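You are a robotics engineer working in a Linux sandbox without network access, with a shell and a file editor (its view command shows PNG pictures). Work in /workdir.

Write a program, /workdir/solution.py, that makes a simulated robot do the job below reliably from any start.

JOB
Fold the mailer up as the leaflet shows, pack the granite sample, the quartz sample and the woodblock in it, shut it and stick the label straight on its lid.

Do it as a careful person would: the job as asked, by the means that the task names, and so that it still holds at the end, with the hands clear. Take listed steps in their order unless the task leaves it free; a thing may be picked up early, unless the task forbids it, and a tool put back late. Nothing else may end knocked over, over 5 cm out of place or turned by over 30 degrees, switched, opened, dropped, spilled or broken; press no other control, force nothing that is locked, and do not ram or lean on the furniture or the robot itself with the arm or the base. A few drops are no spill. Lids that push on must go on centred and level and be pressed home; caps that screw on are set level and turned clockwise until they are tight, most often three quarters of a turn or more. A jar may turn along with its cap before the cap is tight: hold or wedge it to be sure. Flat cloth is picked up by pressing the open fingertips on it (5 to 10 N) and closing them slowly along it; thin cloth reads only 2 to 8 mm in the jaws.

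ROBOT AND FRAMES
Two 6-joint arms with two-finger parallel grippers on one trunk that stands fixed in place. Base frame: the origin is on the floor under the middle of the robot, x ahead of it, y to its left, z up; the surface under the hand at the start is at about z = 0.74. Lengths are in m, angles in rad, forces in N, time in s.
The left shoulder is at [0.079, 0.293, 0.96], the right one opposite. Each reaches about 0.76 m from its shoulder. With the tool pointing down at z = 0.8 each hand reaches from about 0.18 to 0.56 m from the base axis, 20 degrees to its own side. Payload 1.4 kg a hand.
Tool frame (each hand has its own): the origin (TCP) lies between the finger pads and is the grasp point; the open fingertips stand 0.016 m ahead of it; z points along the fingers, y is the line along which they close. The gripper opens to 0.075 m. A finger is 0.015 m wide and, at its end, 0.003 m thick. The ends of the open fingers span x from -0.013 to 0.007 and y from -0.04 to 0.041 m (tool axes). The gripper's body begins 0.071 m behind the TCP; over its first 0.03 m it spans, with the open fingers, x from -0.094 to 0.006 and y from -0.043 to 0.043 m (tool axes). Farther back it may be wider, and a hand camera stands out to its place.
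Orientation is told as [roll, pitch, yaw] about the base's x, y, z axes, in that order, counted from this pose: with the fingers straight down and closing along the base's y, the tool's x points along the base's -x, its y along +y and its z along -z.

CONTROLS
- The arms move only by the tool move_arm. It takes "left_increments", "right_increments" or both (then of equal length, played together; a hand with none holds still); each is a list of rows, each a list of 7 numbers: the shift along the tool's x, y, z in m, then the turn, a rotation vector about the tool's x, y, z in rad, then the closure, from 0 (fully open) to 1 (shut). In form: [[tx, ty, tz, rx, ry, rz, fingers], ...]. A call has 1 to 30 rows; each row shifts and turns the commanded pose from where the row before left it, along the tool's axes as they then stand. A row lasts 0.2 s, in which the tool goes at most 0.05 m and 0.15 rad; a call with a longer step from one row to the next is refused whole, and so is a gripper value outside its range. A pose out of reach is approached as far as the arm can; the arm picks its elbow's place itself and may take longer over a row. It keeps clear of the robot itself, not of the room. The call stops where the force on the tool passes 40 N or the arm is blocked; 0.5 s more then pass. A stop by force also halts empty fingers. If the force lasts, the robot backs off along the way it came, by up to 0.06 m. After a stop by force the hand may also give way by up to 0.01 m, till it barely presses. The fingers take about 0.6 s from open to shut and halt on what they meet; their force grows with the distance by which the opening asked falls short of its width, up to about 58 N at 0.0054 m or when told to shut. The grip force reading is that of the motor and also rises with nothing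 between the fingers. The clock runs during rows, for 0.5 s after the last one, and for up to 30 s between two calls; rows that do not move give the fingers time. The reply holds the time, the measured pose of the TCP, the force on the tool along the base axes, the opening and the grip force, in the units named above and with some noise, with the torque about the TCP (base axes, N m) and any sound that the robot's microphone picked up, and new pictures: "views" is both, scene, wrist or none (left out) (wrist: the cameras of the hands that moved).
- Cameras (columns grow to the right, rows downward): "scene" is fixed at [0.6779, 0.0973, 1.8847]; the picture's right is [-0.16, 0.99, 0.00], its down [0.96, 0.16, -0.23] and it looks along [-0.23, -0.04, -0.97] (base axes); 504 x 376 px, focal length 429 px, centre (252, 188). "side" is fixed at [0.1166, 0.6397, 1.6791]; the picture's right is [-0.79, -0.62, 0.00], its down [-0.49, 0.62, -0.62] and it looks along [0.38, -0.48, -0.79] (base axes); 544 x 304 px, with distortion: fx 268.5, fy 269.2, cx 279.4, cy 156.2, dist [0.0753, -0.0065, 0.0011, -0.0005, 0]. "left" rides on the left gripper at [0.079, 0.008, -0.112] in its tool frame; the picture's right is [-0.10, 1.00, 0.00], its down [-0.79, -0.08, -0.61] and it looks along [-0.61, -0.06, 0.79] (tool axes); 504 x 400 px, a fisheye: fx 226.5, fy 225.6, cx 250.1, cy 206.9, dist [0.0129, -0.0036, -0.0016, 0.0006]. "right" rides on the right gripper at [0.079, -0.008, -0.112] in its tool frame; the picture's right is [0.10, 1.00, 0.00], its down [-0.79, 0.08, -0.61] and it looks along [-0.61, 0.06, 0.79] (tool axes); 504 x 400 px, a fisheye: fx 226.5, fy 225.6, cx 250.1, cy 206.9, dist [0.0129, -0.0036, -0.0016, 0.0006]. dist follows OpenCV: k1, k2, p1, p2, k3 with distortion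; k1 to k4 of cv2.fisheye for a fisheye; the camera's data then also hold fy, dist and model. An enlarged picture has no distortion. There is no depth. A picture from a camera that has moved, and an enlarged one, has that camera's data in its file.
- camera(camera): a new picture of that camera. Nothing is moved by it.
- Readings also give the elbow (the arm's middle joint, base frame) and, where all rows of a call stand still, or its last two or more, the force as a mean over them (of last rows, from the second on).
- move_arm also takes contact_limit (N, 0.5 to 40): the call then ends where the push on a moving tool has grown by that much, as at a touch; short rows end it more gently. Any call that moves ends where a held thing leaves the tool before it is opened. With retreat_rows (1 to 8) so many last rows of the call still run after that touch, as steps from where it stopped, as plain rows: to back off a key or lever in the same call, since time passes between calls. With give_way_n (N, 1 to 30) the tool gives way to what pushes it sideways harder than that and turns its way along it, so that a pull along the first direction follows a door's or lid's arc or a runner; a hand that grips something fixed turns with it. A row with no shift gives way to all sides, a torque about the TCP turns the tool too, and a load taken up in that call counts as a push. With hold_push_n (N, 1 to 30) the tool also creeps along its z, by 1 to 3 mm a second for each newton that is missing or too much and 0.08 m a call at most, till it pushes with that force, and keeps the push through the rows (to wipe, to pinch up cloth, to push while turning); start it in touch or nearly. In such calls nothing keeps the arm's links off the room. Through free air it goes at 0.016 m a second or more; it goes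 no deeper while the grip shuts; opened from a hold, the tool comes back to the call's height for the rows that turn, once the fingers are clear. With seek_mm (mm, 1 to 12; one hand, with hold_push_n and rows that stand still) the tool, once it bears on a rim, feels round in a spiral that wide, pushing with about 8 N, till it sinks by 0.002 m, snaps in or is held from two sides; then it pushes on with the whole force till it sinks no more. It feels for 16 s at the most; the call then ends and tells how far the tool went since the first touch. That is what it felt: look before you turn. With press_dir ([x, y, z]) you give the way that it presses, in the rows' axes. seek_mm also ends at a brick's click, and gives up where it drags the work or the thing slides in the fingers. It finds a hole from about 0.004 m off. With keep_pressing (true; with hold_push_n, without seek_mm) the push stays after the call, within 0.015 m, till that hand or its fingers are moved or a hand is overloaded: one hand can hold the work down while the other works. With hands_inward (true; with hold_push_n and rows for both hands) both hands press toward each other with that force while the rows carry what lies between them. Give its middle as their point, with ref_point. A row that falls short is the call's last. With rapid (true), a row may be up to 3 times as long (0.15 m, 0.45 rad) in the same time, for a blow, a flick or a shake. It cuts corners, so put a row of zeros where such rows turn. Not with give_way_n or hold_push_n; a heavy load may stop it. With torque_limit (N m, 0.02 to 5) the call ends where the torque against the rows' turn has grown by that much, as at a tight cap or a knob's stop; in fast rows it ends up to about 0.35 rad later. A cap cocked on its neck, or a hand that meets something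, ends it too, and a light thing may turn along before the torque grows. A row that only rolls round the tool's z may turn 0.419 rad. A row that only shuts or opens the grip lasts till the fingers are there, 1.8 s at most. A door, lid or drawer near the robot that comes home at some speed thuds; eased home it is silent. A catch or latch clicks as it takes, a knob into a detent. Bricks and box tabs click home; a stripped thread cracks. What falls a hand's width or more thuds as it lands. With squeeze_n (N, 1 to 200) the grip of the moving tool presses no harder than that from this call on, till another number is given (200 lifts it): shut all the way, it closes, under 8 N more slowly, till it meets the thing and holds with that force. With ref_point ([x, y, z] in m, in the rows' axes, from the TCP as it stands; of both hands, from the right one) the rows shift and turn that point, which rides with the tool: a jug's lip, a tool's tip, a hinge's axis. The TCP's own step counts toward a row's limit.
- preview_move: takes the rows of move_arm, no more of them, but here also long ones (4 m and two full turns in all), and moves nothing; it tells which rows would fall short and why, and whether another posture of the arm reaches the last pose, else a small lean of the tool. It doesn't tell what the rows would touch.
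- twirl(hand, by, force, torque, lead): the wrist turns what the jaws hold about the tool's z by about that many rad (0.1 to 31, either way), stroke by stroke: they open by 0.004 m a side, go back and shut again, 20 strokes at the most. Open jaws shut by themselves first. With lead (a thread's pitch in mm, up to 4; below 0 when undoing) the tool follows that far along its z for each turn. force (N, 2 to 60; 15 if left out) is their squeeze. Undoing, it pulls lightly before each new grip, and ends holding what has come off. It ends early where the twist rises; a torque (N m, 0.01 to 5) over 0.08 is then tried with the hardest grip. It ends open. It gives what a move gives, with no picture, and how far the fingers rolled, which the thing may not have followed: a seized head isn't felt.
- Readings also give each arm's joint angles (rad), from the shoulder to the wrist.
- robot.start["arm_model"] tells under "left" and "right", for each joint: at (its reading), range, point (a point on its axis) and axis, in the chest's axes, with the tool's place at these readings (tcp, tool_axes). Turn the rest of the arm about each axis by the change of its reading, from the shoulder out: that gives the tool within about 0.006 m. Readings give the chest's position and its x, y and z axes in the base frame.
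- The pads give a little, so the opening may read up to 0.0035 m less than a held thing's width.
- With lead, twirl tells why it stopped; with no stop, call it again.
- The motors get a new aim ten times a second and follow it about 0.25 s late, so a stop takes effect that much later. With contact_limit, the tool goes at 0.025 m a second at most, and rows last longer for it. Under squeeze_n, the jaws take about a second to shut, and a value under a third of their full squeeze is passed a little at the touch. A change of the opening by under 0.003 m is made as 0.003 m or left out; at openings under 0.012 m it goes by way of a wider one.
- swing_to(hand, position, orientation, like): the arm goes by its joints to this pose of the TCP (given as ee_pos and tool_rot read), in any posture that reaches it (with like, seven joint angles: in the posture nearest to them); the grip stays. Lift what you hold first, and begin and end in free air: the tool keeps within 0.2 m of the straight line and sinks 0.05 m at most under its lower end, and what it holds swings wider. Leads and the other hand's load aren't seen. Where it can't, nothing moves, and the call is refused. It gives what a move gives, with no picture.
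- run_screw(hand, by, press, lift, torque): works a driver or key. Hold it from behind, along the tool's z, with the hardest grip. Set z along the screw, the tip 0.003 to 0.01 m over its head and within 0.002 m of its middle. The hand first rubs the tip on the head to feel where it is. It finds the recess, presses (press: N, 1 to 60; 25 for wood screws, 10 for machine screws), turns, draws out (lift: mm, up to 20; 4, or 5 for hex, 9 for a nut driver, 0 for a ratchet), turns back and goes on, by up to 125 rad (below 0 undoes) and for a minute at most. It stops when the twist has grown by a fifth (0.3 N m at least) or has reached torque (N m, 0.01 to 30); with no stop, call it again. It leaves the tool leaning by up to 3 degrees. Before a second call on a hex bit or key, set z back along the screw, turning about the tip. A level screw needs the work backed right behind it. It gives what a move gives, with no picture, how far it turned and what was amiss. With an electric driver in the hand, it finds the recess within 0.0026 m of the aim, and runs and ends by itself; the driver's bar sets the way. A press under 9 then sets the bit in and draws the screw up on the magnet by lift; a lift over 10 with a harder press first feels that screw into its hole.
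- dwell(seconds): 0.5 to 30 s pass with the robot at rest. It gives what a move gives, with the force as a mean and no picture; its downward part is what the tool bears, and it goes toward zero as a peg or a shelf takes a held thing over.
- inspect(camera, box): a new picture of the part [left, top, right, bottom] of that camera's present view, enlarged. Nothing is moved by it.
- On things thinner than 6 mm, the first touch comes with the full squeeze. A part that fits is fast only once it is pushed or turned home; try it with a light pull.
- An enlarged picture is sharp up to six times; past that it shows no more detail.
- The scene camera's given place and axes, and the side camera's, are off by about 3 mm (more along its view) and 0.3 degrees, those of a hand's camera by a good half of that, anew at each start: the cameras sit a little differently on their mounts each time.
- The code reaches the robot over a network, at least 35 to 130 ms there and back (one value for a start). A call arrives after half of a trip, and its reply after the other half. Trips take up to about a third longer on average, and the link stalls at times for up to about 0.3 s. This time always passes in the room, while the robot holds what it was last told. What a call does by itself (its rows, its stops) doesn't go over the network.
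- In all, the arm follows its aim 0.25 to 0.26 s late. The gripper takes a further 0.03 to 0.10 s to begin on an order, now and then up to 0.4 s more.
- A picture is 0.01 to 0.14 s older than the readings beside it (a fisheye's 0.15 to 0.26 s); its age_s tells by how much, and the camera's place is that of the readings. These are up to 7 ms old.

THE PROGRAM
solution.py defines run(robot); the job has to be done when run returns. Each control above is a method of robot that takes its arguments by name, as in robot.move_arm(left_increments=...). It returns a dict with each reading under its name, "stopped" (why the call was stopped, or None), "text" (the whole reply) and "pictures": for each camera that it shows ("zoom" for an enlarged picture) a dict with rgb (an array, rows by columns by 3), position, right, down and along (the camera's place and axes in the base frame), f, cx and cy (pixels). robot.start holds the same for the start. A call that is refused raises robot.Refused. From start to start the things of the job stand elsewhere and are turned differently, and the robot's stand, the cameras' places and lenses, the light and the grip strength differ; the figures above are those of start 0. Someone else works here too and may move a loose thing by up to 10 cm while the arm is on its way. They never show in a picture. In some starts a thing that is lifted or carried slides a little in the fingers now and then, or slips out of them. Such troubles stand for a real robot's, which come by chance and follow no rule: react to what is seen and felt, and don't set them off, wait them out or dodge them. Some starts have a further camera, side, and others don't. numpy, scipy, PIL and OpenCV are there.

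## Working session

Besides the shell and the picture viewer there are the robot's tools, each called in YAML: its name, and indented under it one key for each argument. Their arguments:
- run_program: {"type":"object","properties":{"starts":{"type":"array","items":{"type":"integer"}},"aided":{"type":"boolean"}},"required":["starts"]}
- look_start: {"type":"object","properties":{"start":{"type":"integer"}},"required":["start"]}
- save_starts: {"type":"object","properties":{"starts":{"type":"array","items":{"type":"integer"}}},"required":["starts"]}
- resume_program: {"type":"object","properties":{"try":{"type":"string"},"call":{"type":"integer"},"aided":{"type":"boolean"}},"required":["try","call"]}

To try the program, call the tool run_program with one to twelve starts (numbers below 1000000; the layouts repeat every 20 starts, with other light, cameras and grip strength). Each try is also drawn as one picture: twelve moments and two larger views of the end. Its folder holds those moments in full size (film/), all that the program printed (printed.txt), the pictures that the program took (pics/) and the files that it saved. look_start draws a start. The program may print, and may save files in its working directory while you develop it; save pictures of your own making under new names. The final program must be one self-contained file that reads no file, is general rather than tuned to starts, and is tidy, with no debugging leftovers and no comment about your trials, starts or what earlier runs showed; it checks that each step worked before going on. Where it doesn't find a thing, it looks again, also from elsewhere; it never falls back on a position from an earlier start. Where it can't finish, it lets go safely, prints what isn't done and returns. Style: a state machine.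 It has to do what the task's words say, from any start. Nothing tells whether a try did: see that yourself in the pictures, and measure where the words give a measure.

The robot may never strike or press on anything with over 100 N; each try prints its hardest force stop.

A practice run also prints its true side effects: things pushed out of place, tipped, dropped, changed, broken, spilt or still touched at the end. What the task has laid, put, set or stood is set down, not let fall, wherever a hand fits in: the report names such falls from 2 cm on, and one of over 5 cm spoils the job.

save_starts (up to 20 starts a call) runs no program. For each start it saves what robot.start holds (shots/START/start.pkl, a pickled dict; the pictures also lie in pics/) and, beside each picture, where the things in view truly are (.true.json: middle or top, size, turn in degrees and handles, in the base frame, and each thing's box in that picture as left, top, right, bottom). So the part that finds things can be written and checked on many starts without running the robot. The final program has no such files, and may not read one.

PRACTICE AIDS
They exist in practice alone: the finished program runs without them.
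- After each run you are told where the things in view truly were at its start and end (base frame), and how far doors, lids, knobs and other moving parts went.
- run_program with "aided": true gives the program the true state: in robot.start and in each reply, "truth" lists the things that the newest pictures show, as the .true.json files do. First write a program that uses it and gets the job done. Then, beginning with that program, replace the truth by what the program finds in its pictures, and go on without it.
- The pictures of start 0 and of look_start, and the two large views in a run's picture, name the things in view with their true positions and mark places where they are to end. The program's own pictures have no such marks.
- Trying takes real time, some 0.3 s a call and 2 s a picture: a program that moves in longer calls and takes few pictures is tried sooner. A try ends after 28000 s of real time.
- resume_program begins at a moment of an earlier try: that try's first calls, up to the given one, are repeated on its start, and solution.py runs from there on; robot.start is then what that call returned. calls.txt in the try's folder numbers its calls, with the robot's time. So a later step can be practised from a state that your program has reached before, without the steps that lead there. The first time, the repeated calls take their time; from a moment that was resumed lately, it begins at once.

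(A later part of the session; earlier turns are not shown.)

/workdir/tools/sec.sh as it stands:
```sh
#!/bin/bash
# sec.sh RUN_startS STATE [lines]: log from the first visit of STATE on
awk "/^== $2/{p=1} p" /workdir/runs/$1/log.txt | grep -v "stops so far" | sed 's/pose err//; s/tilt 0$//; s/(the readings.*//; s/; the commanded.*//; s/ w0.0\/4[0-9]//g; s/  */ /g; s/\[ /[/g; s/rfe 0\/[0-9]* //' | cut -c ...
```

```bash
cd /workdir; cp -r src old/src_ctx19b; echo "== 141"; tools/sec.sh 065_start141 first_side 60 230; echo; echo "== 151"; tools/sec.sh 065_start151 first_side 75 230
```

```text
== 141
== first_side #187 t390
 look #189 left n=252 back 92/92 lo 36/? rbe 85/88 ro 41/36 [2.1 4.5 -0.4] 1.0 
stood #191 t395 l [81 -12 112] d[0 0 -2] F[-2 0 0] w70.3/0 r [-100 13 41] d[-1 -3 1] F[0 2 -13] w2.3/20 | lo=80 lt=44 li=8 lw=-4 rfe=81 rbe=88 ro=36 rt=28 ri=1 | [2.1 3.5 -1.4] 1.0 
tipped #193 t400 l [79 -12 79] d[-5 -2 -1] F[1 -1 -3] w70.7/1 r [-100 13 41] d[-2 -3 2] F[1 3 -14] w2.3/20 | lfe=88 lbe=89 lo=78 lt=77 li=14 rfe=81 rbe=88 ro=36 rt=28 ri=1 | [2.1 3.5 -0.4] 0.0 
 TEXT #194 stopped in row 7 (left hand): the held thing left the tool
embraced #197 t405 l [85 -12 73] d[7 4 0] F[-5 0 -4] w29.6/1 r [-100 13 41] d[-8 -1 2] F[2 0 -13] w2.3/20 | lfe=88 lbe=89 lo=78 lt=72 li=25 rfe=81 rbe=88 ro=36 rt=28 | [-5.1 -1.3 -0.4] 2.0 
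creasing #199 t407 l [87 -12 62] d[6 6 7] F[-10 3 -15] w27.7/12 r [-100 13 41] d[-8 -1 1] F[1 0 -12] w2.3/20 | lfe=88 lbe=89 lo=80 lt=76 li=27 rfe=81 rbe=88 ro=36 rt=28 | [-5.1 -1.3 -0.4] 2.0 
creased #201 t415 l [87 -12 62] d[5 6 7] F[-8 2 -13] w27.7/11 r [-100 13 41] d[-8 -1 2] F[2 1 -13] w2.3/20 | lfe=88 lbe=89 lo=81 lt=75 li=27 rfe=81 rbe=89 ro=36 rt=28 | [-6.1 -1.2 -0.4] 2.0 
rolling #203 t417 l [72 -12 50] d[-2 3 4] F[-2 1 -7] w33.8/3 r [-100 13 41] d[-8 -1 1] F[2 1 -13] w2.3/21 | lfe=89 lbe=89 lo=85 lt=73 li=57 rfe=81 rbe=89 ro=36 rt=28 | [-6.1 -1.2 -0.4] 2.0 
rolled #205 t420 l [98 -12 22] d[-4 0 -1] F[0 0 -1] w14.4/5 r [-100 13 41] d[-8 0 2] F[2 0 -13] w2.3/20 | lfe=90 lbe=90 lo=90 lt=72 li=102 rfe=81 rbe=89 ro=36 rt=28 | [-6.1 -1.2 -0.4] 2.0 
 TEXT #206 stopped in row 3 (left hand): the held thing left the tool
pinched 13 #210 t426 l [99 -12 24] d[-2 -2 0] F[1 0 0] w8.7/35 r [-100 13 41] d[-7 -1 1] F[1 0 -12] w2.3/20 | lfe=90 lbe=90 lo=90 lt=69 li=111 rfe=81 rbe=88 ro=36 rt=28 | [-4.1 -0.3 -1.4] 1.0 
slid down 27 #212 t429 l [99 -12 22] d[2 -7 -1] F[0 2 -30] w8.7/35 r [-100 13 41] d[-7 0 1] F[1 0 -12] w2.3/20 | lfe=90 lbe=90 lo=90 lt=70 li=110 rfe=81 rbe=88 ro=36 rt=28 | [-4.1 -0.3 -0.4] 1.0 
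slid on #214 t431 l [99 -12 22] d[1 -7 -1] F[1 2 -33] w8.7/35 r [-100 13 41] d[-7 0 1] F[0 0 -12] w2.3/20 | lfe=90 lbe=90 lo=90 lt=70 li=110 rfe=81 rbe=88 ro=36 rt=28 | [-4.1 -0.3 -0.4] 1.0 
pinched 11 #218 t438 l [99 -12 24] d[-2 -1 1] F[1 0 0] w8.7/24 r [-100 13 41] d[-7 -1 1] F[1 1 -13] w2.3/20 | lfe=90 lbe=90 lo=90 lt=69 li=111 rfe=81 rbe=88 ro=36 rt=28 | [-4.1 -0.3 -0.4] 1.0 
slid down 27 #220 t441 l [99 -12 23] d[1 -5 -1] F[0 0 -28] w8.7/25 r [-100 13 41] d[-7 0 1] F[1 -1 -11] w2.3/20 | lfe=90 lbe=90 lo=90 lt=70 li=110 rfe=81 rbe=88 ro=36 rt=28 | [-4.1 -0.3 -0.4] 1.0 
slid on #222 t443 l [99 -12 23] d[2 -4 -7] F[1 -1 -30] w8.7/25 r [-100 13 41] d[-7 -1 1] F[1 1 -13] w2.3/20 | lfe=90 lbe=90 lo=90 lt=70 li=110 rfe=81 rbe=88 ro=36 rt=28 | [-4.1 -0.3 -0.4] 1.0 
pinched 14 #226 t450 l [99 -12 24] d[-1 0 1] F[1 0 0] w8.7/20 r [-100 13 41] d[-6 -1 1] F[1 1 -13] w2.3/20 | lfe=90 lbe=90 lo=90 lt=69 li=111 rfe=81 rbe=88 ro=36 rt=28 | [-4.1 -0.3 -0.4] 1.0 
slid down 27 #228 t453 l [99 -12 23] d[1 -3 -4] F[1 -1 -24] w9.1/21 r [-100 13 41] d[-6 0 1] F[1 0 -11] w2.3/20 | lfe=90 lbe=90 lo=90 lt=70 li=110 rfe=81 rbe=88 ro=36 rt=28 | [-4.1 -0.3 -0.4] 1.0 
slid on #230 t455 l [99 -12 23] d[1 -7 -19] F[2 -3 -25] w8.7/20 r [-100 13 41] d[-6 0 1] F[1 0 -13] w2.3/20 | lfe=90 lbe=90 lo=90 lt=70 li=110 rfe=81 rbe=89 ro=36 rt=28 | [-4. 0.7 -0.4] 1.0 
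pinched 12 #234 t462 l [99 -12 24] d[-2 -2 0] F[1 1 0] w8.7/33 r [-100 13 41] d[-6 -1 1] F[1 0 -12] w2.3/21 | lfe=90 lbe=90 lo=90 lt=68 li=112 rfe=81 rbe=89 ro=36 rt=28 | [-3. 0.7 -1.4] 1.0 
slid down 27 #236 t464 l [99 -12 22] d[2 -5 -1] F[0 -1 -27] w8.7/33 r [-100 13 41] d[-6 0 1] F[0 -1 -11] w2.3/20 | lfe=90 lbe=90 lo=90 lt=69 li=111 rfe=81 rbe=88 ro=36 rt=28 | [-3. 0.7 -0.4] 1.0 
slid on #238 t467 l [99 -12 22] d[2 -6 -1] F[0 1 -34] w8.7/33 r [-100 13 41] d[-6 0 1] F[0 -1 -11] w2.3/20 | lfe=90 lbe=90 lo=90 lt=70 li=110 rfe=80 rbe=88 ro=36 rt=28 | [-3. 0.7 -0.4] 1.0 
pinched 16 #242 t473 l [99 -12 24] d[-1 -1 1] F[1 0 0] w8.7/26 r [-100 13 41] d[-6 -1 1] F[1 1 -13] w2.3/20 | lfe=90 lbe=90 lo=90 lt=69 li=111 rfe=80 rbe=89 ro=36 rt=28 | [-3. 0.7 -0.4] 1.0 
slid down 27 #244 t476 l [99 -12 23] d[2 -4 0] F[1 0 -27] w8.7/26 r [-100 13 41] d[-6 0 1] F[1 -1 -12] w2.3/20 | lfe=90 lbe=90 lo=90 lt=69 li=111 rfe=80 rbe=89 ro=36 rt=28 | [-3. 0.7 -0.4] 1.0 
slid on #246 t478 l [99 -12 23] d[2 -4 -2] F[1 -1 -31] w8.7/26 r [-100 13 41] d[-5 -1 1] F[0 0 -12] w2.3/20 | lfe=90 lbe=90 lo=90 lt=70 li=110 rfe=80 rbe=88 ro=36 rt=28 | [-3. 0.7 -0.4] 1.0 
let go 89 #250 t483 l [98 -20 88] d[0 0 2] F[0 0 1] w30.0/0 r [-100 13 41] d[-5 -1 1] F[0 0 -11] w2.3/20 | lfe=89 lo=88 lt=65 li=77 lw=-1 rfe=80 rbe=89 ro=36 rt=28 | [-3. 0.7 -0.4] 1.0 
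pressed 15 #255 t493 l [93 -12 68] d[2 -2 2] F[0 1 -19] r [-100 13 41] d[-6 0 1] F[1 -1 -11] w2.3/20 | lfe=89 lbe=89 lo=87 lt=81 li=54 rfe=80 rbe=88 ro=36 rt=28 | [-3. 0.7 -0.4] 1.0 
pressed 22 #257 t494 l [93 -12 68] d[5 -5 -3] F[1 1 -25] r [-100 13 41] d[-6 0 1] F[1 -1 -11] w2.3/20 | lfe=89 lbe=89 lo=87 lt=83 li=50 rfe=80 rbe=88 ro=36 rt=28 | [-3. 0.7 -0.4] 1.0 
stood again #260 t503 l [105 -12 51] d[1 -1 0] F[-3 1 -1] w60.0/0 r [-100 13 41] d[-6 -1 1] F[1 1 -14] w2.3/20 | lfe=89 lbe=89 lo=86 lt=59 li=64 rfe=80 rbe=89 ro=36 rt=28 | [-4.1 -0.3 -0.4] 1.0 
embraced #262 t506 l [85 -12 73] d[1 -7 -9] F[0 -2 1] w30.4/1 r [-100 13 41] d[-7 0 1] F[1 1 -14] w2.3/20 | lfe=89 lbe=89 lo=86 lt=60 li=64 rfe=81 rbe=89 ro=36 rt=28 | [-5. 0.7 -0.4] 1.0 
creasing #264 t507 l [87 -12 62] d[0 -6 -3] F[-5 1 -9] w26.6/7 r [-100 13 41] d[-7 0 1] F[1 0 -12] w2.3/20 | lfe=89 lbe=89 lo=86 lt=66 li=76 rfe=81 rbe=89 ro=36 rt=28 | [-5. 0.7 -0.4] 1.0 
creased #266 t516 l [87 -12 62] d[-1 -7 -3] F[-4 2 -9] w26.6/7 r [-100 13 41] d[-7 0 1] F[1 0 -12] w2.3/20 | lfe=89 lbe=89 lo=87 lt=66 li=76 rfe=81 rbe=89 ro=36 rt=28 | [-5. 0.7 -0.4] 1.0 
rolling #268 t518 l [72 -12 50] d[-2 -13 -8] F[-1 3 -3] w33.8/1 r [-100 13 41] d[-7 1 2] F[1 -1 -13] w2.3/20 | lfe=89 lbe=89 lo=86 lt=56 li=86 rfe=81 rbe=89 ro=36 rt=28 | [-5. 0.7 -0.4] 1.0 
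 TEXT #269 stopped in row 7 (left hand): the held thing left the tool
rolled #272 t524 l [98 -12 22] d[-5 -5 -4] F[2 0 0] w14.8/0 r [-100 13 41] d[-8 0 1] F[1 -1 -11] w2.3/20 | lfe=90 lbe=90 lo=90 lt=65 li=108 rfe=80 rbe=89 ro=36 rt=28 | [-6.1 -0.2 -0.4] 1.0 
pinched 13 #275 t527 l [99 -12 24] d[-3 -4 -2] F[2 0 0] w8.7/33 r [-100 13 41] d[-8 -1 1] F[1 0 -12] w2.3/20 | lfe=90 lbe=90 lo=90 lt=67 li=113 rfe=80 rbe=89 ro=36 rt=28 | [-5.1 -0.3 -1.4] 1.0 
slid down 27 #277 t530 l [99 -12 20] d[0 -9 -1] F[0 2 -30] w8.7/33 r [-100 13 41] d[-8 0 1] F[1 -2 -10] w2.3/20 | lfe=90 lbe=90 lo=90 lt=68 li=112 rfe=80 rbe=89 ro=36 rt=28 | [-5.1 -0.3 -0.4] 1.0 
slid on #279 t532 l [99 -12 20] d[1 -10 -1] F[0 2 -33] w8.7/33 r [-100 13 41] d[-8 0 0] F[1 -1 -11] w2.3/20 | lfe=90 lbe=90 lo=90 lt=69 li=111 rfe=80 rbe=89 ro=36 rt=28 | [-5.1 -0.3 -0.4] 1.0 
pinched 11 #283 t538 l [99 -12 24] d[-3 -2 0] F[1 0 0] w8.7/17 r [-100 13 41] d[-8 -1 0] F[1 0 -12] w2.3/20 | lfe=90 lbe=90 lo=90 lt=69 li=111 rfe=80 rbe=89 ro=35 rt=28 | [-5.1 -0.3 -1.4] 1.0 
slid down 27 #285 t541 l [99 -12 22] d[-2 -4 -9] F[3 -2 -21] w9.1/18 r [-100 13 41] d[-8 -1 0] F[1 0 -12] w2.3/20 | lfe=90 lbe=90 lo=90 lt=70 li=110 rfe=80 rbe=89 ro=35 rt=28 | [-5.1 -0.3 -0.4] 1.0 
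pinched 14 #289 t548 l [99 -12 24] d[-3 -1 0] F[1 1 0] w8.7/23 r [-100 13 41] d[-8 -1 1] F[1 0 -12] w2.3/20 | lfe=90 lbe=90 lo=90 lt=69 li=111 rfe=80 rbe=89 ro=35 rt=28 | [-5.1 -0.3 -1.4] 1.0 
slid down 27 #291 t551 l [99 -12 22] d[0 -4 -2] F[1 0 -27] w9.1/25 r [-100 13 41] d[-8 0 1] F[1 -2 -10] w2.3/20 | lfe=90 lbe=90 lo=90 lt=70 li=110 rfe=80 rbe=89 ro=35 rt=28 | [-5.1 -0.3 -0.4] 1.0 
slid on #293 t553 l [99 -12 22] d[0 -5 -11] F[2 -1 -27] w8.7/24 r [-100 13 41] d[-8 -1 0] F[1 0 -12] w2.3/20 | lfe=90 lbe=90 lo=90 lt=70 li=110 rfe=80 rbe=89 ro=35 rt=28 | [-5.1 -0.3 -0.4] 1.0 
pinched 12 #297 t559 l [99 -12 24] d[-3 1 1] F[1 0 0] w8.7/36 r [-100 13 41] d[-8 -1 1] F[1 -1 -12] w2.3/20 | lfe=90 lbe=90 lo=90 lt=69 li=111 rfe=80 rbe=89 ro=35 rt=28 | [-5.1 -0.3 -0.4] 1.0 
slid down 27 #299 t562 l [99 -12 23] d[0 -2 0] F[1 -1 -27] w8.7/36 r [-100 13 41] d[-7 0 0] F[1 -2 -10] w2.3/20 | lfe=90 lbe=90 lo=90 lt=69 li=111 rfe=80 rbe=89 ro=35 rt=28 | [-5.1 -0.3 -0.4] 1.0 
slid on #301 t564 l [99 -12 23] d[1 -3 1] F[1 1 -33] w8.7/36 r [-100 13 41] d[-7 0 0] F[1 -1 -10] w2.3/20 | lfe=90 lbe=90 lo=90 lt=70 li=110 rfe=80 rbe=89 ro=34 rt=28 | [-5.1 -0.3 -0.4] 1.0 
pinched 16 #305 t571 l [99 -12 24] d[-3 1 1] F[1 0 0] w8.7/24 r [-100 13 41] d[-7 -1 0] F[1 0 -12] w2.3/20 | lfe=90 lbe=90 lo=90 lt=69 li=111 rfe=80 rbe=89 ro=34 rt=28 | [-5.1 -0.3 -1.4] 1.0 
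slid down 27 #307 t574 l [99 -12 23] d[1 -3 -1] F[0 0 -27] w8.7/24 r [-100 13 41] d[-8 0 0] F[1 -2 -10] w2.3/20 | lfe=90 lbe=90 lo=90 lt=70 li=110 rfe=80 rbe=89 ro=34 rt=28 | [-5.1 -0.3 -0.4] 1.0 
slid on #309 t576 l [99 -12 23] d[1 -2 -4] F[1 -2 -29] w8.7/25 r [-100 13 41] d[-7 0 0] F[1 -1 -11] w2.3/20 | lfe=90 lbe=90 lo=90 lt=70 li=110 rfe=80 rbe=89 ro=34 rt=28 | [-5.1 -0.3 -0.4] 1.0 
let go 52 #313 t582 l [96 -20 88] d[0 0 1] F[-1 0 0] w30.0/0 r [-100 13 41] d[-7 0 0] F[1 -2 -11] w2.3/20 | lfe=84 lo=52 lt=46 li=68 lw=-2 rfe=80 rbe=89 ro=34 rt=28 | [-5.1 -0.3 -0.4] 1.0 
stood again #316 t589 l [105 -12 51] d[-1 1 2] F[-3 0 0] w60.4/1 r [-100 13 41] d[-8 0 0] F[1 -1 -12] w2.3/20 | lfe=89 lbe=89 lo=87 lt=42 li=67 rfe=80 rbe=89 ro=33 rt=28 | [-5.1 -0.3 -0.4] 1.0 
embraced #318 t591 l [85 -12 73] d[-1 -8 -8] F[0 -1 -1] w28.1/1 r [-100 13 41] d[-8 -1 0] F[2 0 -13] w2.3/20 | lfe=89 lbe=90 lo=89 lt=51 li=79 rfe=80 rbe=89 ro=33 rt=28 | [-5.1 -0.3 -0.4] 1.0 
creasing #320 t592 l [87 -12 62] d[-1 -10 -4] F[-5 3 -10] w27.7/10 r [-100 13 41] d[-7 0 1] F[0 -2 -11] w2.3/20 | lfe=89 lbe=89 lo=86 lt=50 li=88 rfe=80 rbe=89 ro=33 rt=28 | [-5.1 -0.3 -0.4] 1.0 
creased #322 t601 l [87 -12 62] d[-1 -10 -4] F[-5 3 -10] w27.7/12 r [-100 13 41] d[-8 0 0] F[1 -1 -12] w2.3/20 | lfe=89 lbe=89 lo=86 lt=50 li=88 rfe=80 rbe=89 ro=33 rt=28 | [-5.1 -0.3 -0.4] 1.0 
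rolling #324 t603 l [72 -12 50] d[-2 -12 -7] F[-1 1 -2] w33.8/1 r [-100 13 41] d[-7 -1 1] F[0 0 -13] w2.3/20 | lfe=89 lbe=89 lo=86 lt=55 li=86 rfe=80 rbe=89 ro=33 rt=28 | [-5.1 -0.3 -0.4] 1.0 
rolled #326 t606 l [98 -12 22] d[-4 -5 -4] F[2 0 0] w15.2/1 r [-100 13 41] d[-8 -1 0] F[1 0 -12] w2.3/20 | lfe=90 lbe=90 lo=90 lt=62 li=112 rfe=80 rbe=89 ro=33 rt=28 | [-5.1 -0.3 -0.4] 1.0 
pinched 13 #329 t610 l [99 -12 24] d[-3 -3 -1] F[2 0 0] w8.7/13 r [-100 13 41] d[-7 -1 0] F[0 0 -12] w2.3/20 | lfe=90 lbe=90 lo=90 lt=65 li=115 rfe=80 rbe=89 ro=33 rt=28 | [-5.1 -0.3 -0.4] 1.0 
slid down 27 #331 t613 l [99 -12 21] d[0 -8 -14] F[2 -3 -19] w9.1/14 r [-100 13 41] d[-7 -1 0] F[1 0 -11] w2.3/20 | lfe=90 lbe=90 lo=90 lt=70 li=111 rfe=80 rbe=89 ro=33 rt=28 | [-5. 0.7 -0.4] 1.0 
pinched 11 #335 t619 l [99 -12 24] d[-2 -2 1] F[1 1 0] w8.7/24 r [-100 13 41] d[-7 -1 0] F[1 -1 -11] w2.3/20 | lfe=90 lbe=90 lo=90 lt=68 li=112 rfe=79 rbe=89 ro=32 rt=28 | [-4. 0.7 -1.4] 1.0 

== 151
== first_side #211 t429
 look #213 left n=126 back 94/92 lo 40/? rbe 84/88 ro 42/38 [-5.4 2. -0.3] 0.1 
stood #215 t436 l [96 -12 116] d[45 2 -5] F[-9 0 -2] w69.0/0 r [-105 15 41] d[-10 2 0] F[3 1 -13] w2.7/23 | back=92 lt=18 li=4 rfe=81 rbe=88 ro=38 rt=30 ri=1 | [-15.4 -0.9 -3.3] 0.1 tilt 2
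tipped #217 t442 l [79 -12 79] d[2 -12 -7] F[-3 1 -4] w69.8/1 r [-105 15 41] d[-17 3 0] F[2 0 -10] w2.7/22 | lfe=89 lbe=89 lo=85 lt=22 rfe=81 rbe=94 ro=38 rt=30 ri=1 | [-29.4 2.1 -0.3] -2.9 
embraced #219 t444 l [85 -12 73] d[0 -15 -13] F[0 -1 0] w30.0/0 r [-105 15 41] d[-18 4 1] F[4 -1 -12] w2.7/22 | lfe=89 lbe=89 lo=85 lt=22 rfe=81 rbe=94 ro=38 rt=30 ri=1 | [-29.4 2.1 -0.3] -2.9 
creasing #221 t446 l [87 -12 62] d[5 -26 -28] F[0 0 0] w26.9/0 r [-105 15 41] d[-18 4 0] F[3 0 -12] w2.7/22 | lfe=89 lbe=89 lo=85 lt=22 rfe=81 rbe=94 ro=38 rt=30 ri=1 | [-29.4 2.1 -0.3] -2.9 
creased #223 t455 l [87 -12 62] d[5 -26 -28] F[0 0 0] w26.9/0 r [-105 15 41] d[-17 4 1] F[3 0 -12] w2.7/23 | lfe=89 lbe=89 lo=84 lt=22 rfe=81 rbe=94 ro=38 rt=30 ri=1 | [-29.4 2.1 -0.3] -2.9 
rolling #225 t457 l [72 -12 50] d[9 -15 -11] F[-2 0 -2] w33.5/0 r [-105 15 41] d[-17 4 0] F[3 0 -11] w2.7/23 | lfe=89 lbe=89 lo=86 lt=17 rfe=81 rbe=94 ro=38 rt=30 ri=1 | [-29.4 2.1 -0.3] -2.9 
rolled #227 t460 l [98 -12 22] d[7 -8 -3] F[-1 0 -1] w17.2/0 r [-105 15 41] d[-16 4 1] F[2 1 -13] w2.7/22 | lfe=90 lbe=90 lo=90 lt=23 li=2 rfe=81 rbe=94 ro=38 rt=30 ri=1 | [-29.4 2.1 -0.3] -2.9 
pinched 13 #230 t463 l [99 -12 24] d[3 -2 0] F[0 0 0] w0.0/8 r [-105 15 41] d[-17 4 0] F[3 0 -12] w2.7/22 | lfe=90 lbe=90 lo=90 lt=22 li=2 rfe=81 rbe=94 ro=38 rt=30 ri=1 | [-29.4 2.1 -0.3] -2.9 
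let go 14 #233 t466 l [102 -20 88] d[2 2 1] F[0 0 0] w30.0/0 r [-105 15 41] d[-17 4 0] F[3 0 -12] w2.7/22 | lfe=90 lo=90 lt=22 li=2 lw=-6 rfe=81 rbe=94 ro=38 rt=30 ri=1 | [-29.4 2.1 -0.3] -2.9 
stood again #236 t476 l [105 -12 51] d[3 1 0] F[-4 1 0] w59.3/0 r [-105 15 41] d[-17 4 1] F[3 0 -12] w2.7/23 | lfe=89 lbe=90 lo=89 lt=32 li=9 rfe=81 rbe=94 ro=38 rt=30 ri=1 | [-29.4 2.1 -0.3] -2.9 
embraced #238 t478 l [85 -12 73] d[-1 -14 -11] F[0 0 0] w30.4/0 r [-105 15 41] d[-17 4 0] F[4 0 -12] w2.7/22 | lfe=89 lbe=90 lo=89 lt=24 li=2 rfe=81 rbe=94 ro=38 rt=30 ri=1 | [-29.4 2.1 -0.3] -2.9 
creasing #240 t480 l [87 -12 62] d[6 -27 -28] F[0 0 0] w24.6/0 r [-105 15 41] d[-17 4 0] F[3 0 -12] w2.7/23 | lfe=89 lbe=90 lo=89 lt=23 li=2 rfe=81 rbe=94 ro=38 rt=30 ri=1 | [-29.4 2.1 -0.3] -2.9 
creased #242 t489 l [87 -12 62] d[7 -27 -28] F[0 0 0] w24.6/0 r [-105 15 41] d[-16 4 0] F[3 0 -11] w2.7/23 | lfe=89 lbe=90 lo=89 lt=22 li=2 rfe=81 rbe=94 ro=38 rt=30 ri=1 | [-29.4 2.1 -0.3] -2.9 
rolling #244 t491 l [72 -12 50] d[7 -15 -12] F[-1 0 0] w33.5/0 r [-105 15 41] d[-17 4 0] F[3 0 -11] w2.7/22 | lfe=89 lbe=90 lo=89 lt=19 li=2 rfe=81 rbe=94 ro=38 rt=30 ri=1 | [-29.4 2.1 -0.3] -2.9 
rolled #246 t494 l [98 -12 22] d[4 -4 -2] F[-1 1 -2] w15.6/0 r [-105 15 41] d[-16 4 1] F[3 0 -12] w2.7/23 | lfe=90 lbe=90 lo=90 lt=22 li=2 rfe=81 rbe=95 ro=38 rt=30 ri=1 | [-29.4 2.1 -0.3] -2.9 
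pinched 13 #249 t498 l [99 -12 24] d[3 -2 0] F[0 0 0] w0.0/38 r [-105 15 41] d[-16 4 0] F[3 0 -12] w2.7/22 | lfe=90 lbe=90 lo=90 lt=22 li=2 rfe=81 rbe=95 ro=38 rt=30 ri=1 | [-29.4 2.1 -0.3] -2.9 
let go 49 #252 t500 l [102 -20 88] d[1 2 1] F[0 -1 0] w30.0/0 r [-105 15 41] d[-16 4 1] F[3 1 -12] w2.7/22 | lfe=90 lo=90 lt=22 li=2 lw=-6 rfe=81 rbe=95 ro=38 rt=30 ri=1 | [-29.4 2.1 -0.3] -2.9 
stood again #254 t509 l [105 -12 51] d[1 -1 1] F[-3 1 0] w59.7/0 r [-105 15 41] d[-16 5 1] F[3 0 -12] w2.7/22 | lfe=90 lbe=90 lo=90 lt=33 li=9 rfe=81 rbe=95 ro=38 rt=30 ri=1 | [-29.4 2.1 -0.3] -2.9 
embraced #256 t511 l [85 -12 73] d[-1 -15 -12] F[0 0 0] w30.0/0 r [-105 15 41] d[-16 4 0] F[3 1 -12] w2.7/22 | lfe=90 lbe=90 lo=89 lt=24 li=2 rfe=81 rbe=95 ro=38 rt=30 ri=1 | [-29.4 2.1 -0.3] -2.9 
creasing #258 t513 l [87 -12 62] d[7 -25 -27] F[0 0 0] w26.9/0 r [-105 15 41] d[-16 5 1] F[2 0 -12] w2.7/22 | lfe=89 lbe=90 lo=89 lt=23 li=2 rfe=81 rbe=95 ro=38 rt=30 ri=1 | [-29.4 2.1 -0.3] -2.9 
creased #260 t522 l [87 -12 62] d[7 -26 -27] F[0 0 0] w26.9/0 r [-105 15 41] d[-16 4 0] F[3 0 -11] w2.7/23 | lfe=89 lbe=90 lo=89 lt=22 li=2 rfe=81 rbe=95 ro=38 rt=30 ri=1 | [-29.4 2.1 -0.3] -2.9 
rolling #262 t524 l [72 -12 50] d[7 -14 -10] F[-2 0 -2] w33.1/0 r [-105 15 41] d[-16 4 0] F[2 1 -11] w2.7/23 | lfe=89 lbe=90 lo=89 lt=20 li=2 rfe=81 rbe=95 ro=38 rt=30 ri=1 | [-29.4 2.1 -0.3] -2.9 
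rolled #264 t527 l [98 -12 22] d[5 -5 -2] F[-1 1 -1] w14.8/0 r [-105 15 41] d[-16 4 1] F[3 0 -12] w2.7/22 | lfe=90 lbe=90 lo=90 lt=22 li=2 rfe=81 rbe=95 ro=38 rt=30 ri=1 | [-29.4 2.1 -0.3] -2.9 
pinched 13 #267 t532 l [99 -12 24] d[3 -2 1] F[0 0 0] w0.0/29 r [-105 15 41] d[-16 4 0] F[3 0 -12] w2.7/22 | lfe=90 lbe=90 lo=90 lt=22 li=2 rfe=81 rbe=95 ro=38 rt=30 ri=1 | [-29.4 2.1 -0.3] -2.9 
let go 89 #270 t534 l [102 -20 88] d[3 0 1] F[0 0 1] w30.0/0 r [-105 15 41] d[-16 4 0] F[3 1 -12] w2.7/22 | lfe=90 lo=90 lt=22 li=2 lw=-6 rfe=81 rbe=95 ro=38 rt=30 ri=1 | [-29.4 2.1 -0.3] -2.9 
stood again #275 t552 l [105 -12 51] d[5 -6 -2] F[-4 1 -1] w59.7/0 r [-105 15 41] d[-15 5 1] F[3 -1 -11] w2.7/22 | lfe=89 lbe=90 lo=89 lt=33 li=9 rfe=81 rbe=95 ro=38 rt=30 ri=1 | [-28.4 2.1 -0.3] -2.9 
embraced #277 t554 l [85 -12 73] d[-2 -10 -9] F[0 0 -1] w30.0/0 r [-105 15 41] d[-15 5 1] F[2 -1 -11] w2.7/22 | lfe=89 lbe=90 lo=89 lt=24 li=2 rfe=81 rbe=95 ro=38 rt=30 ri=1 | [-28.4 2.1 -0.3] -2.9 
creasing #279 t556 l [87 -12 62] d[6 -26 -28] F[0 0 -1] w26.9/0 r [-105 15 41] d[-16 4 0] F[3 0 -10] w2.7/23 | lfe=89 lbe=90 lo=89 lt=23 li=2 rfe=81 rbe=95 ro=38 rt=30 ri=1 | [-28.4 2.1 -0.3] -2.9 
creased #281 t565 l [87 -12 62] d[6 -26 -28] F[0 0 0] w26.9/0 r [-105 15 41] d[-15 4 0] F[3 0 -11] w2.7/22 | lfe=89 lbe=90 lo=88 lt=21 li=2 rfe=81 rbe=95 ro=38 rt=30 ri=1 | [-28.4 2.1 -0.3] -2.9 
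rolling #283 t567 l [72 -12 50] d[8 -17 -11] F[-2 2 -1] w33.5/0 r [-105 15 41] d[-15 4 0] F[2 0 -11] w2.7/22 | lfe=89 lbe=90 lo=89 lt=20 li=2 rfe=81 rbe=95 ro=38 rt=30 ri=1 | [-28.4 2.1 -0.3] -2.9 
rolled #285 t570 l [98 -12 22] d[7 -7 -4] F[0 1 0] w17.2/0 r [-105 15 41] d[-15 5 0] F[3 0 -11] w2.7/22 | lfe=90 lbe=90 lo=90 lt=22 li=2 rfe=81 rbe=95 ro=38 rt=30 ri=1 | [-28.4 2.1 -0.3] -2.9 
pinched 13 #288 t573 l [99 -12 24] d[3 -2 0] F[0 0 0] w0.0/8 r [-105 15 41] d[-15 5 1] F[3 0 -11] w2.7/22 | lfe=90 lbe=90 lo=90 lt=22 li=2 rfe=81 rbe=95 ro=38 rt=30 ri=1 | [-28.4 2.1 -0.3] -2.9 
let go 47 #291 t575 l [102 -20 88] d[3 0 1] F[0 0 0] w30.0/0 r [-105 15 41] d[-15 5 0] F[3 1 -12] w2.7/22 | lfe=90 lo=90 lt=22 li=2 lw=-6 rfe=81 rbe=95 ro=38 rt=30 ri=1 | [-28.4 2.1 -0.3] -3.9 
TROUBLE the left side's tabs do not click home
failed #292 t575 l [102 -20 88] d[3 0 1] F[0 0 0] w30.0/0 r [-105 15 41] d[-15 5 0] F[3 1 -12] w2.7/22 | lfe=90 lo=90 lt=22 li=2 lw=-6 rfe=81 rbe=95 ro=38 rt=30 ri=1 | [-28.4 2.1 -0.3] -3.9 
 look #298 None n=407 lo 88/51 li 82/2 ro 42/38 [-1.5 -0.4 0. ] 0.1 
== back_wall #298 t588
 look #300 right n=139 lfe 89/84 rbe 84/84 ro 42/38 [-1.2 0.5 -0.2] 0.3 
 TEXT #301 stopped in row 13 (left hand): the arm was blocked (hand on something outside)
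TROUBLE a move was stopped on its way
failed #303 t614 r [106 45 131] d[0 0 0] F[0 0 0] w34.3/0 | fron=84 back=45 lfe=84 lo=50 rfe=81 rbe=84 ro=38 rt=30 ri=1 | [-3.7 -0.8 -0.2] 0.3 
 look #311 None n=317 li 82/2 ro 42/38 [-2. -0.1 0.2] 0.1 
== back_wall #311 t624
 look #314 right n=151 lfe 89/84 rbe 85/84 ro 42/38 [-0.2 0.7 -0.1] 0.8 
 TEXT #315 stopped in row 13 (left hand): the arm was blocked (hand on something outside)
TROUBLE a move was stopped on its way
failed #317 t636 r [107 45 132] d[0 0 0] F[0 0 0] w33.9/0 | fron=84 back=45 lfe=84 rfe=81 rbe=84 ro=38 rt=30 ri=1 | [-1.4 0.1 -0.1] 0.8 
 look #325 None n=314 li 82/2 ro 42/38 [-1.6 -0.5 0.3] 0.1 
== back_wall #325 t647
 look #328 right n=129 lfe 89/84 rbe 85/84 ro 42/38 [-1. 0.2 0.1] 0.4 
 TEXT #329 stopped in row 13 (left hand): the arm was blocked (hand on something outside)
TROUBLE a move was stopped on its way
failed #331 t661 r [106 45 131] d[0 0 0] F[0 0 0] w33.5/0 | fron=84 back=45 lfe=84 rfe=81 rbe=84 ro=38 rt=30 ri=1 | [-3.2 -0.1 0.1] 0.4 
 look #339 None n=312 lo 20/49 li 82/2 ro 42/37 [-1.9 -0.1 0.3] 0.1 
== back_wall #339 t672
 look #341 right n=132 lfe 89/84 rbe 85/84 ro 42/37 [-1.8 0.4 0.1] 0.4 
 TEXT #342 stopped in row 13 (left hand): the arm was blocked (hand on something outside)
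TROUBLE a move was stopped on its way
failed #344 t685 r [106 44 131] d[0 0 0] F[0 0 0] w33.9/0 | fron=84 back=44 lfe=84 lo=49 rfe=81 rbe=84 ro=37 rt=30 ri=1 | [-4. 0.1 0.1] 0.4 
 look #352 None n=325 li 82/2 ro 42/37 [-1.5 -0.6 0.4] 0.2 
```

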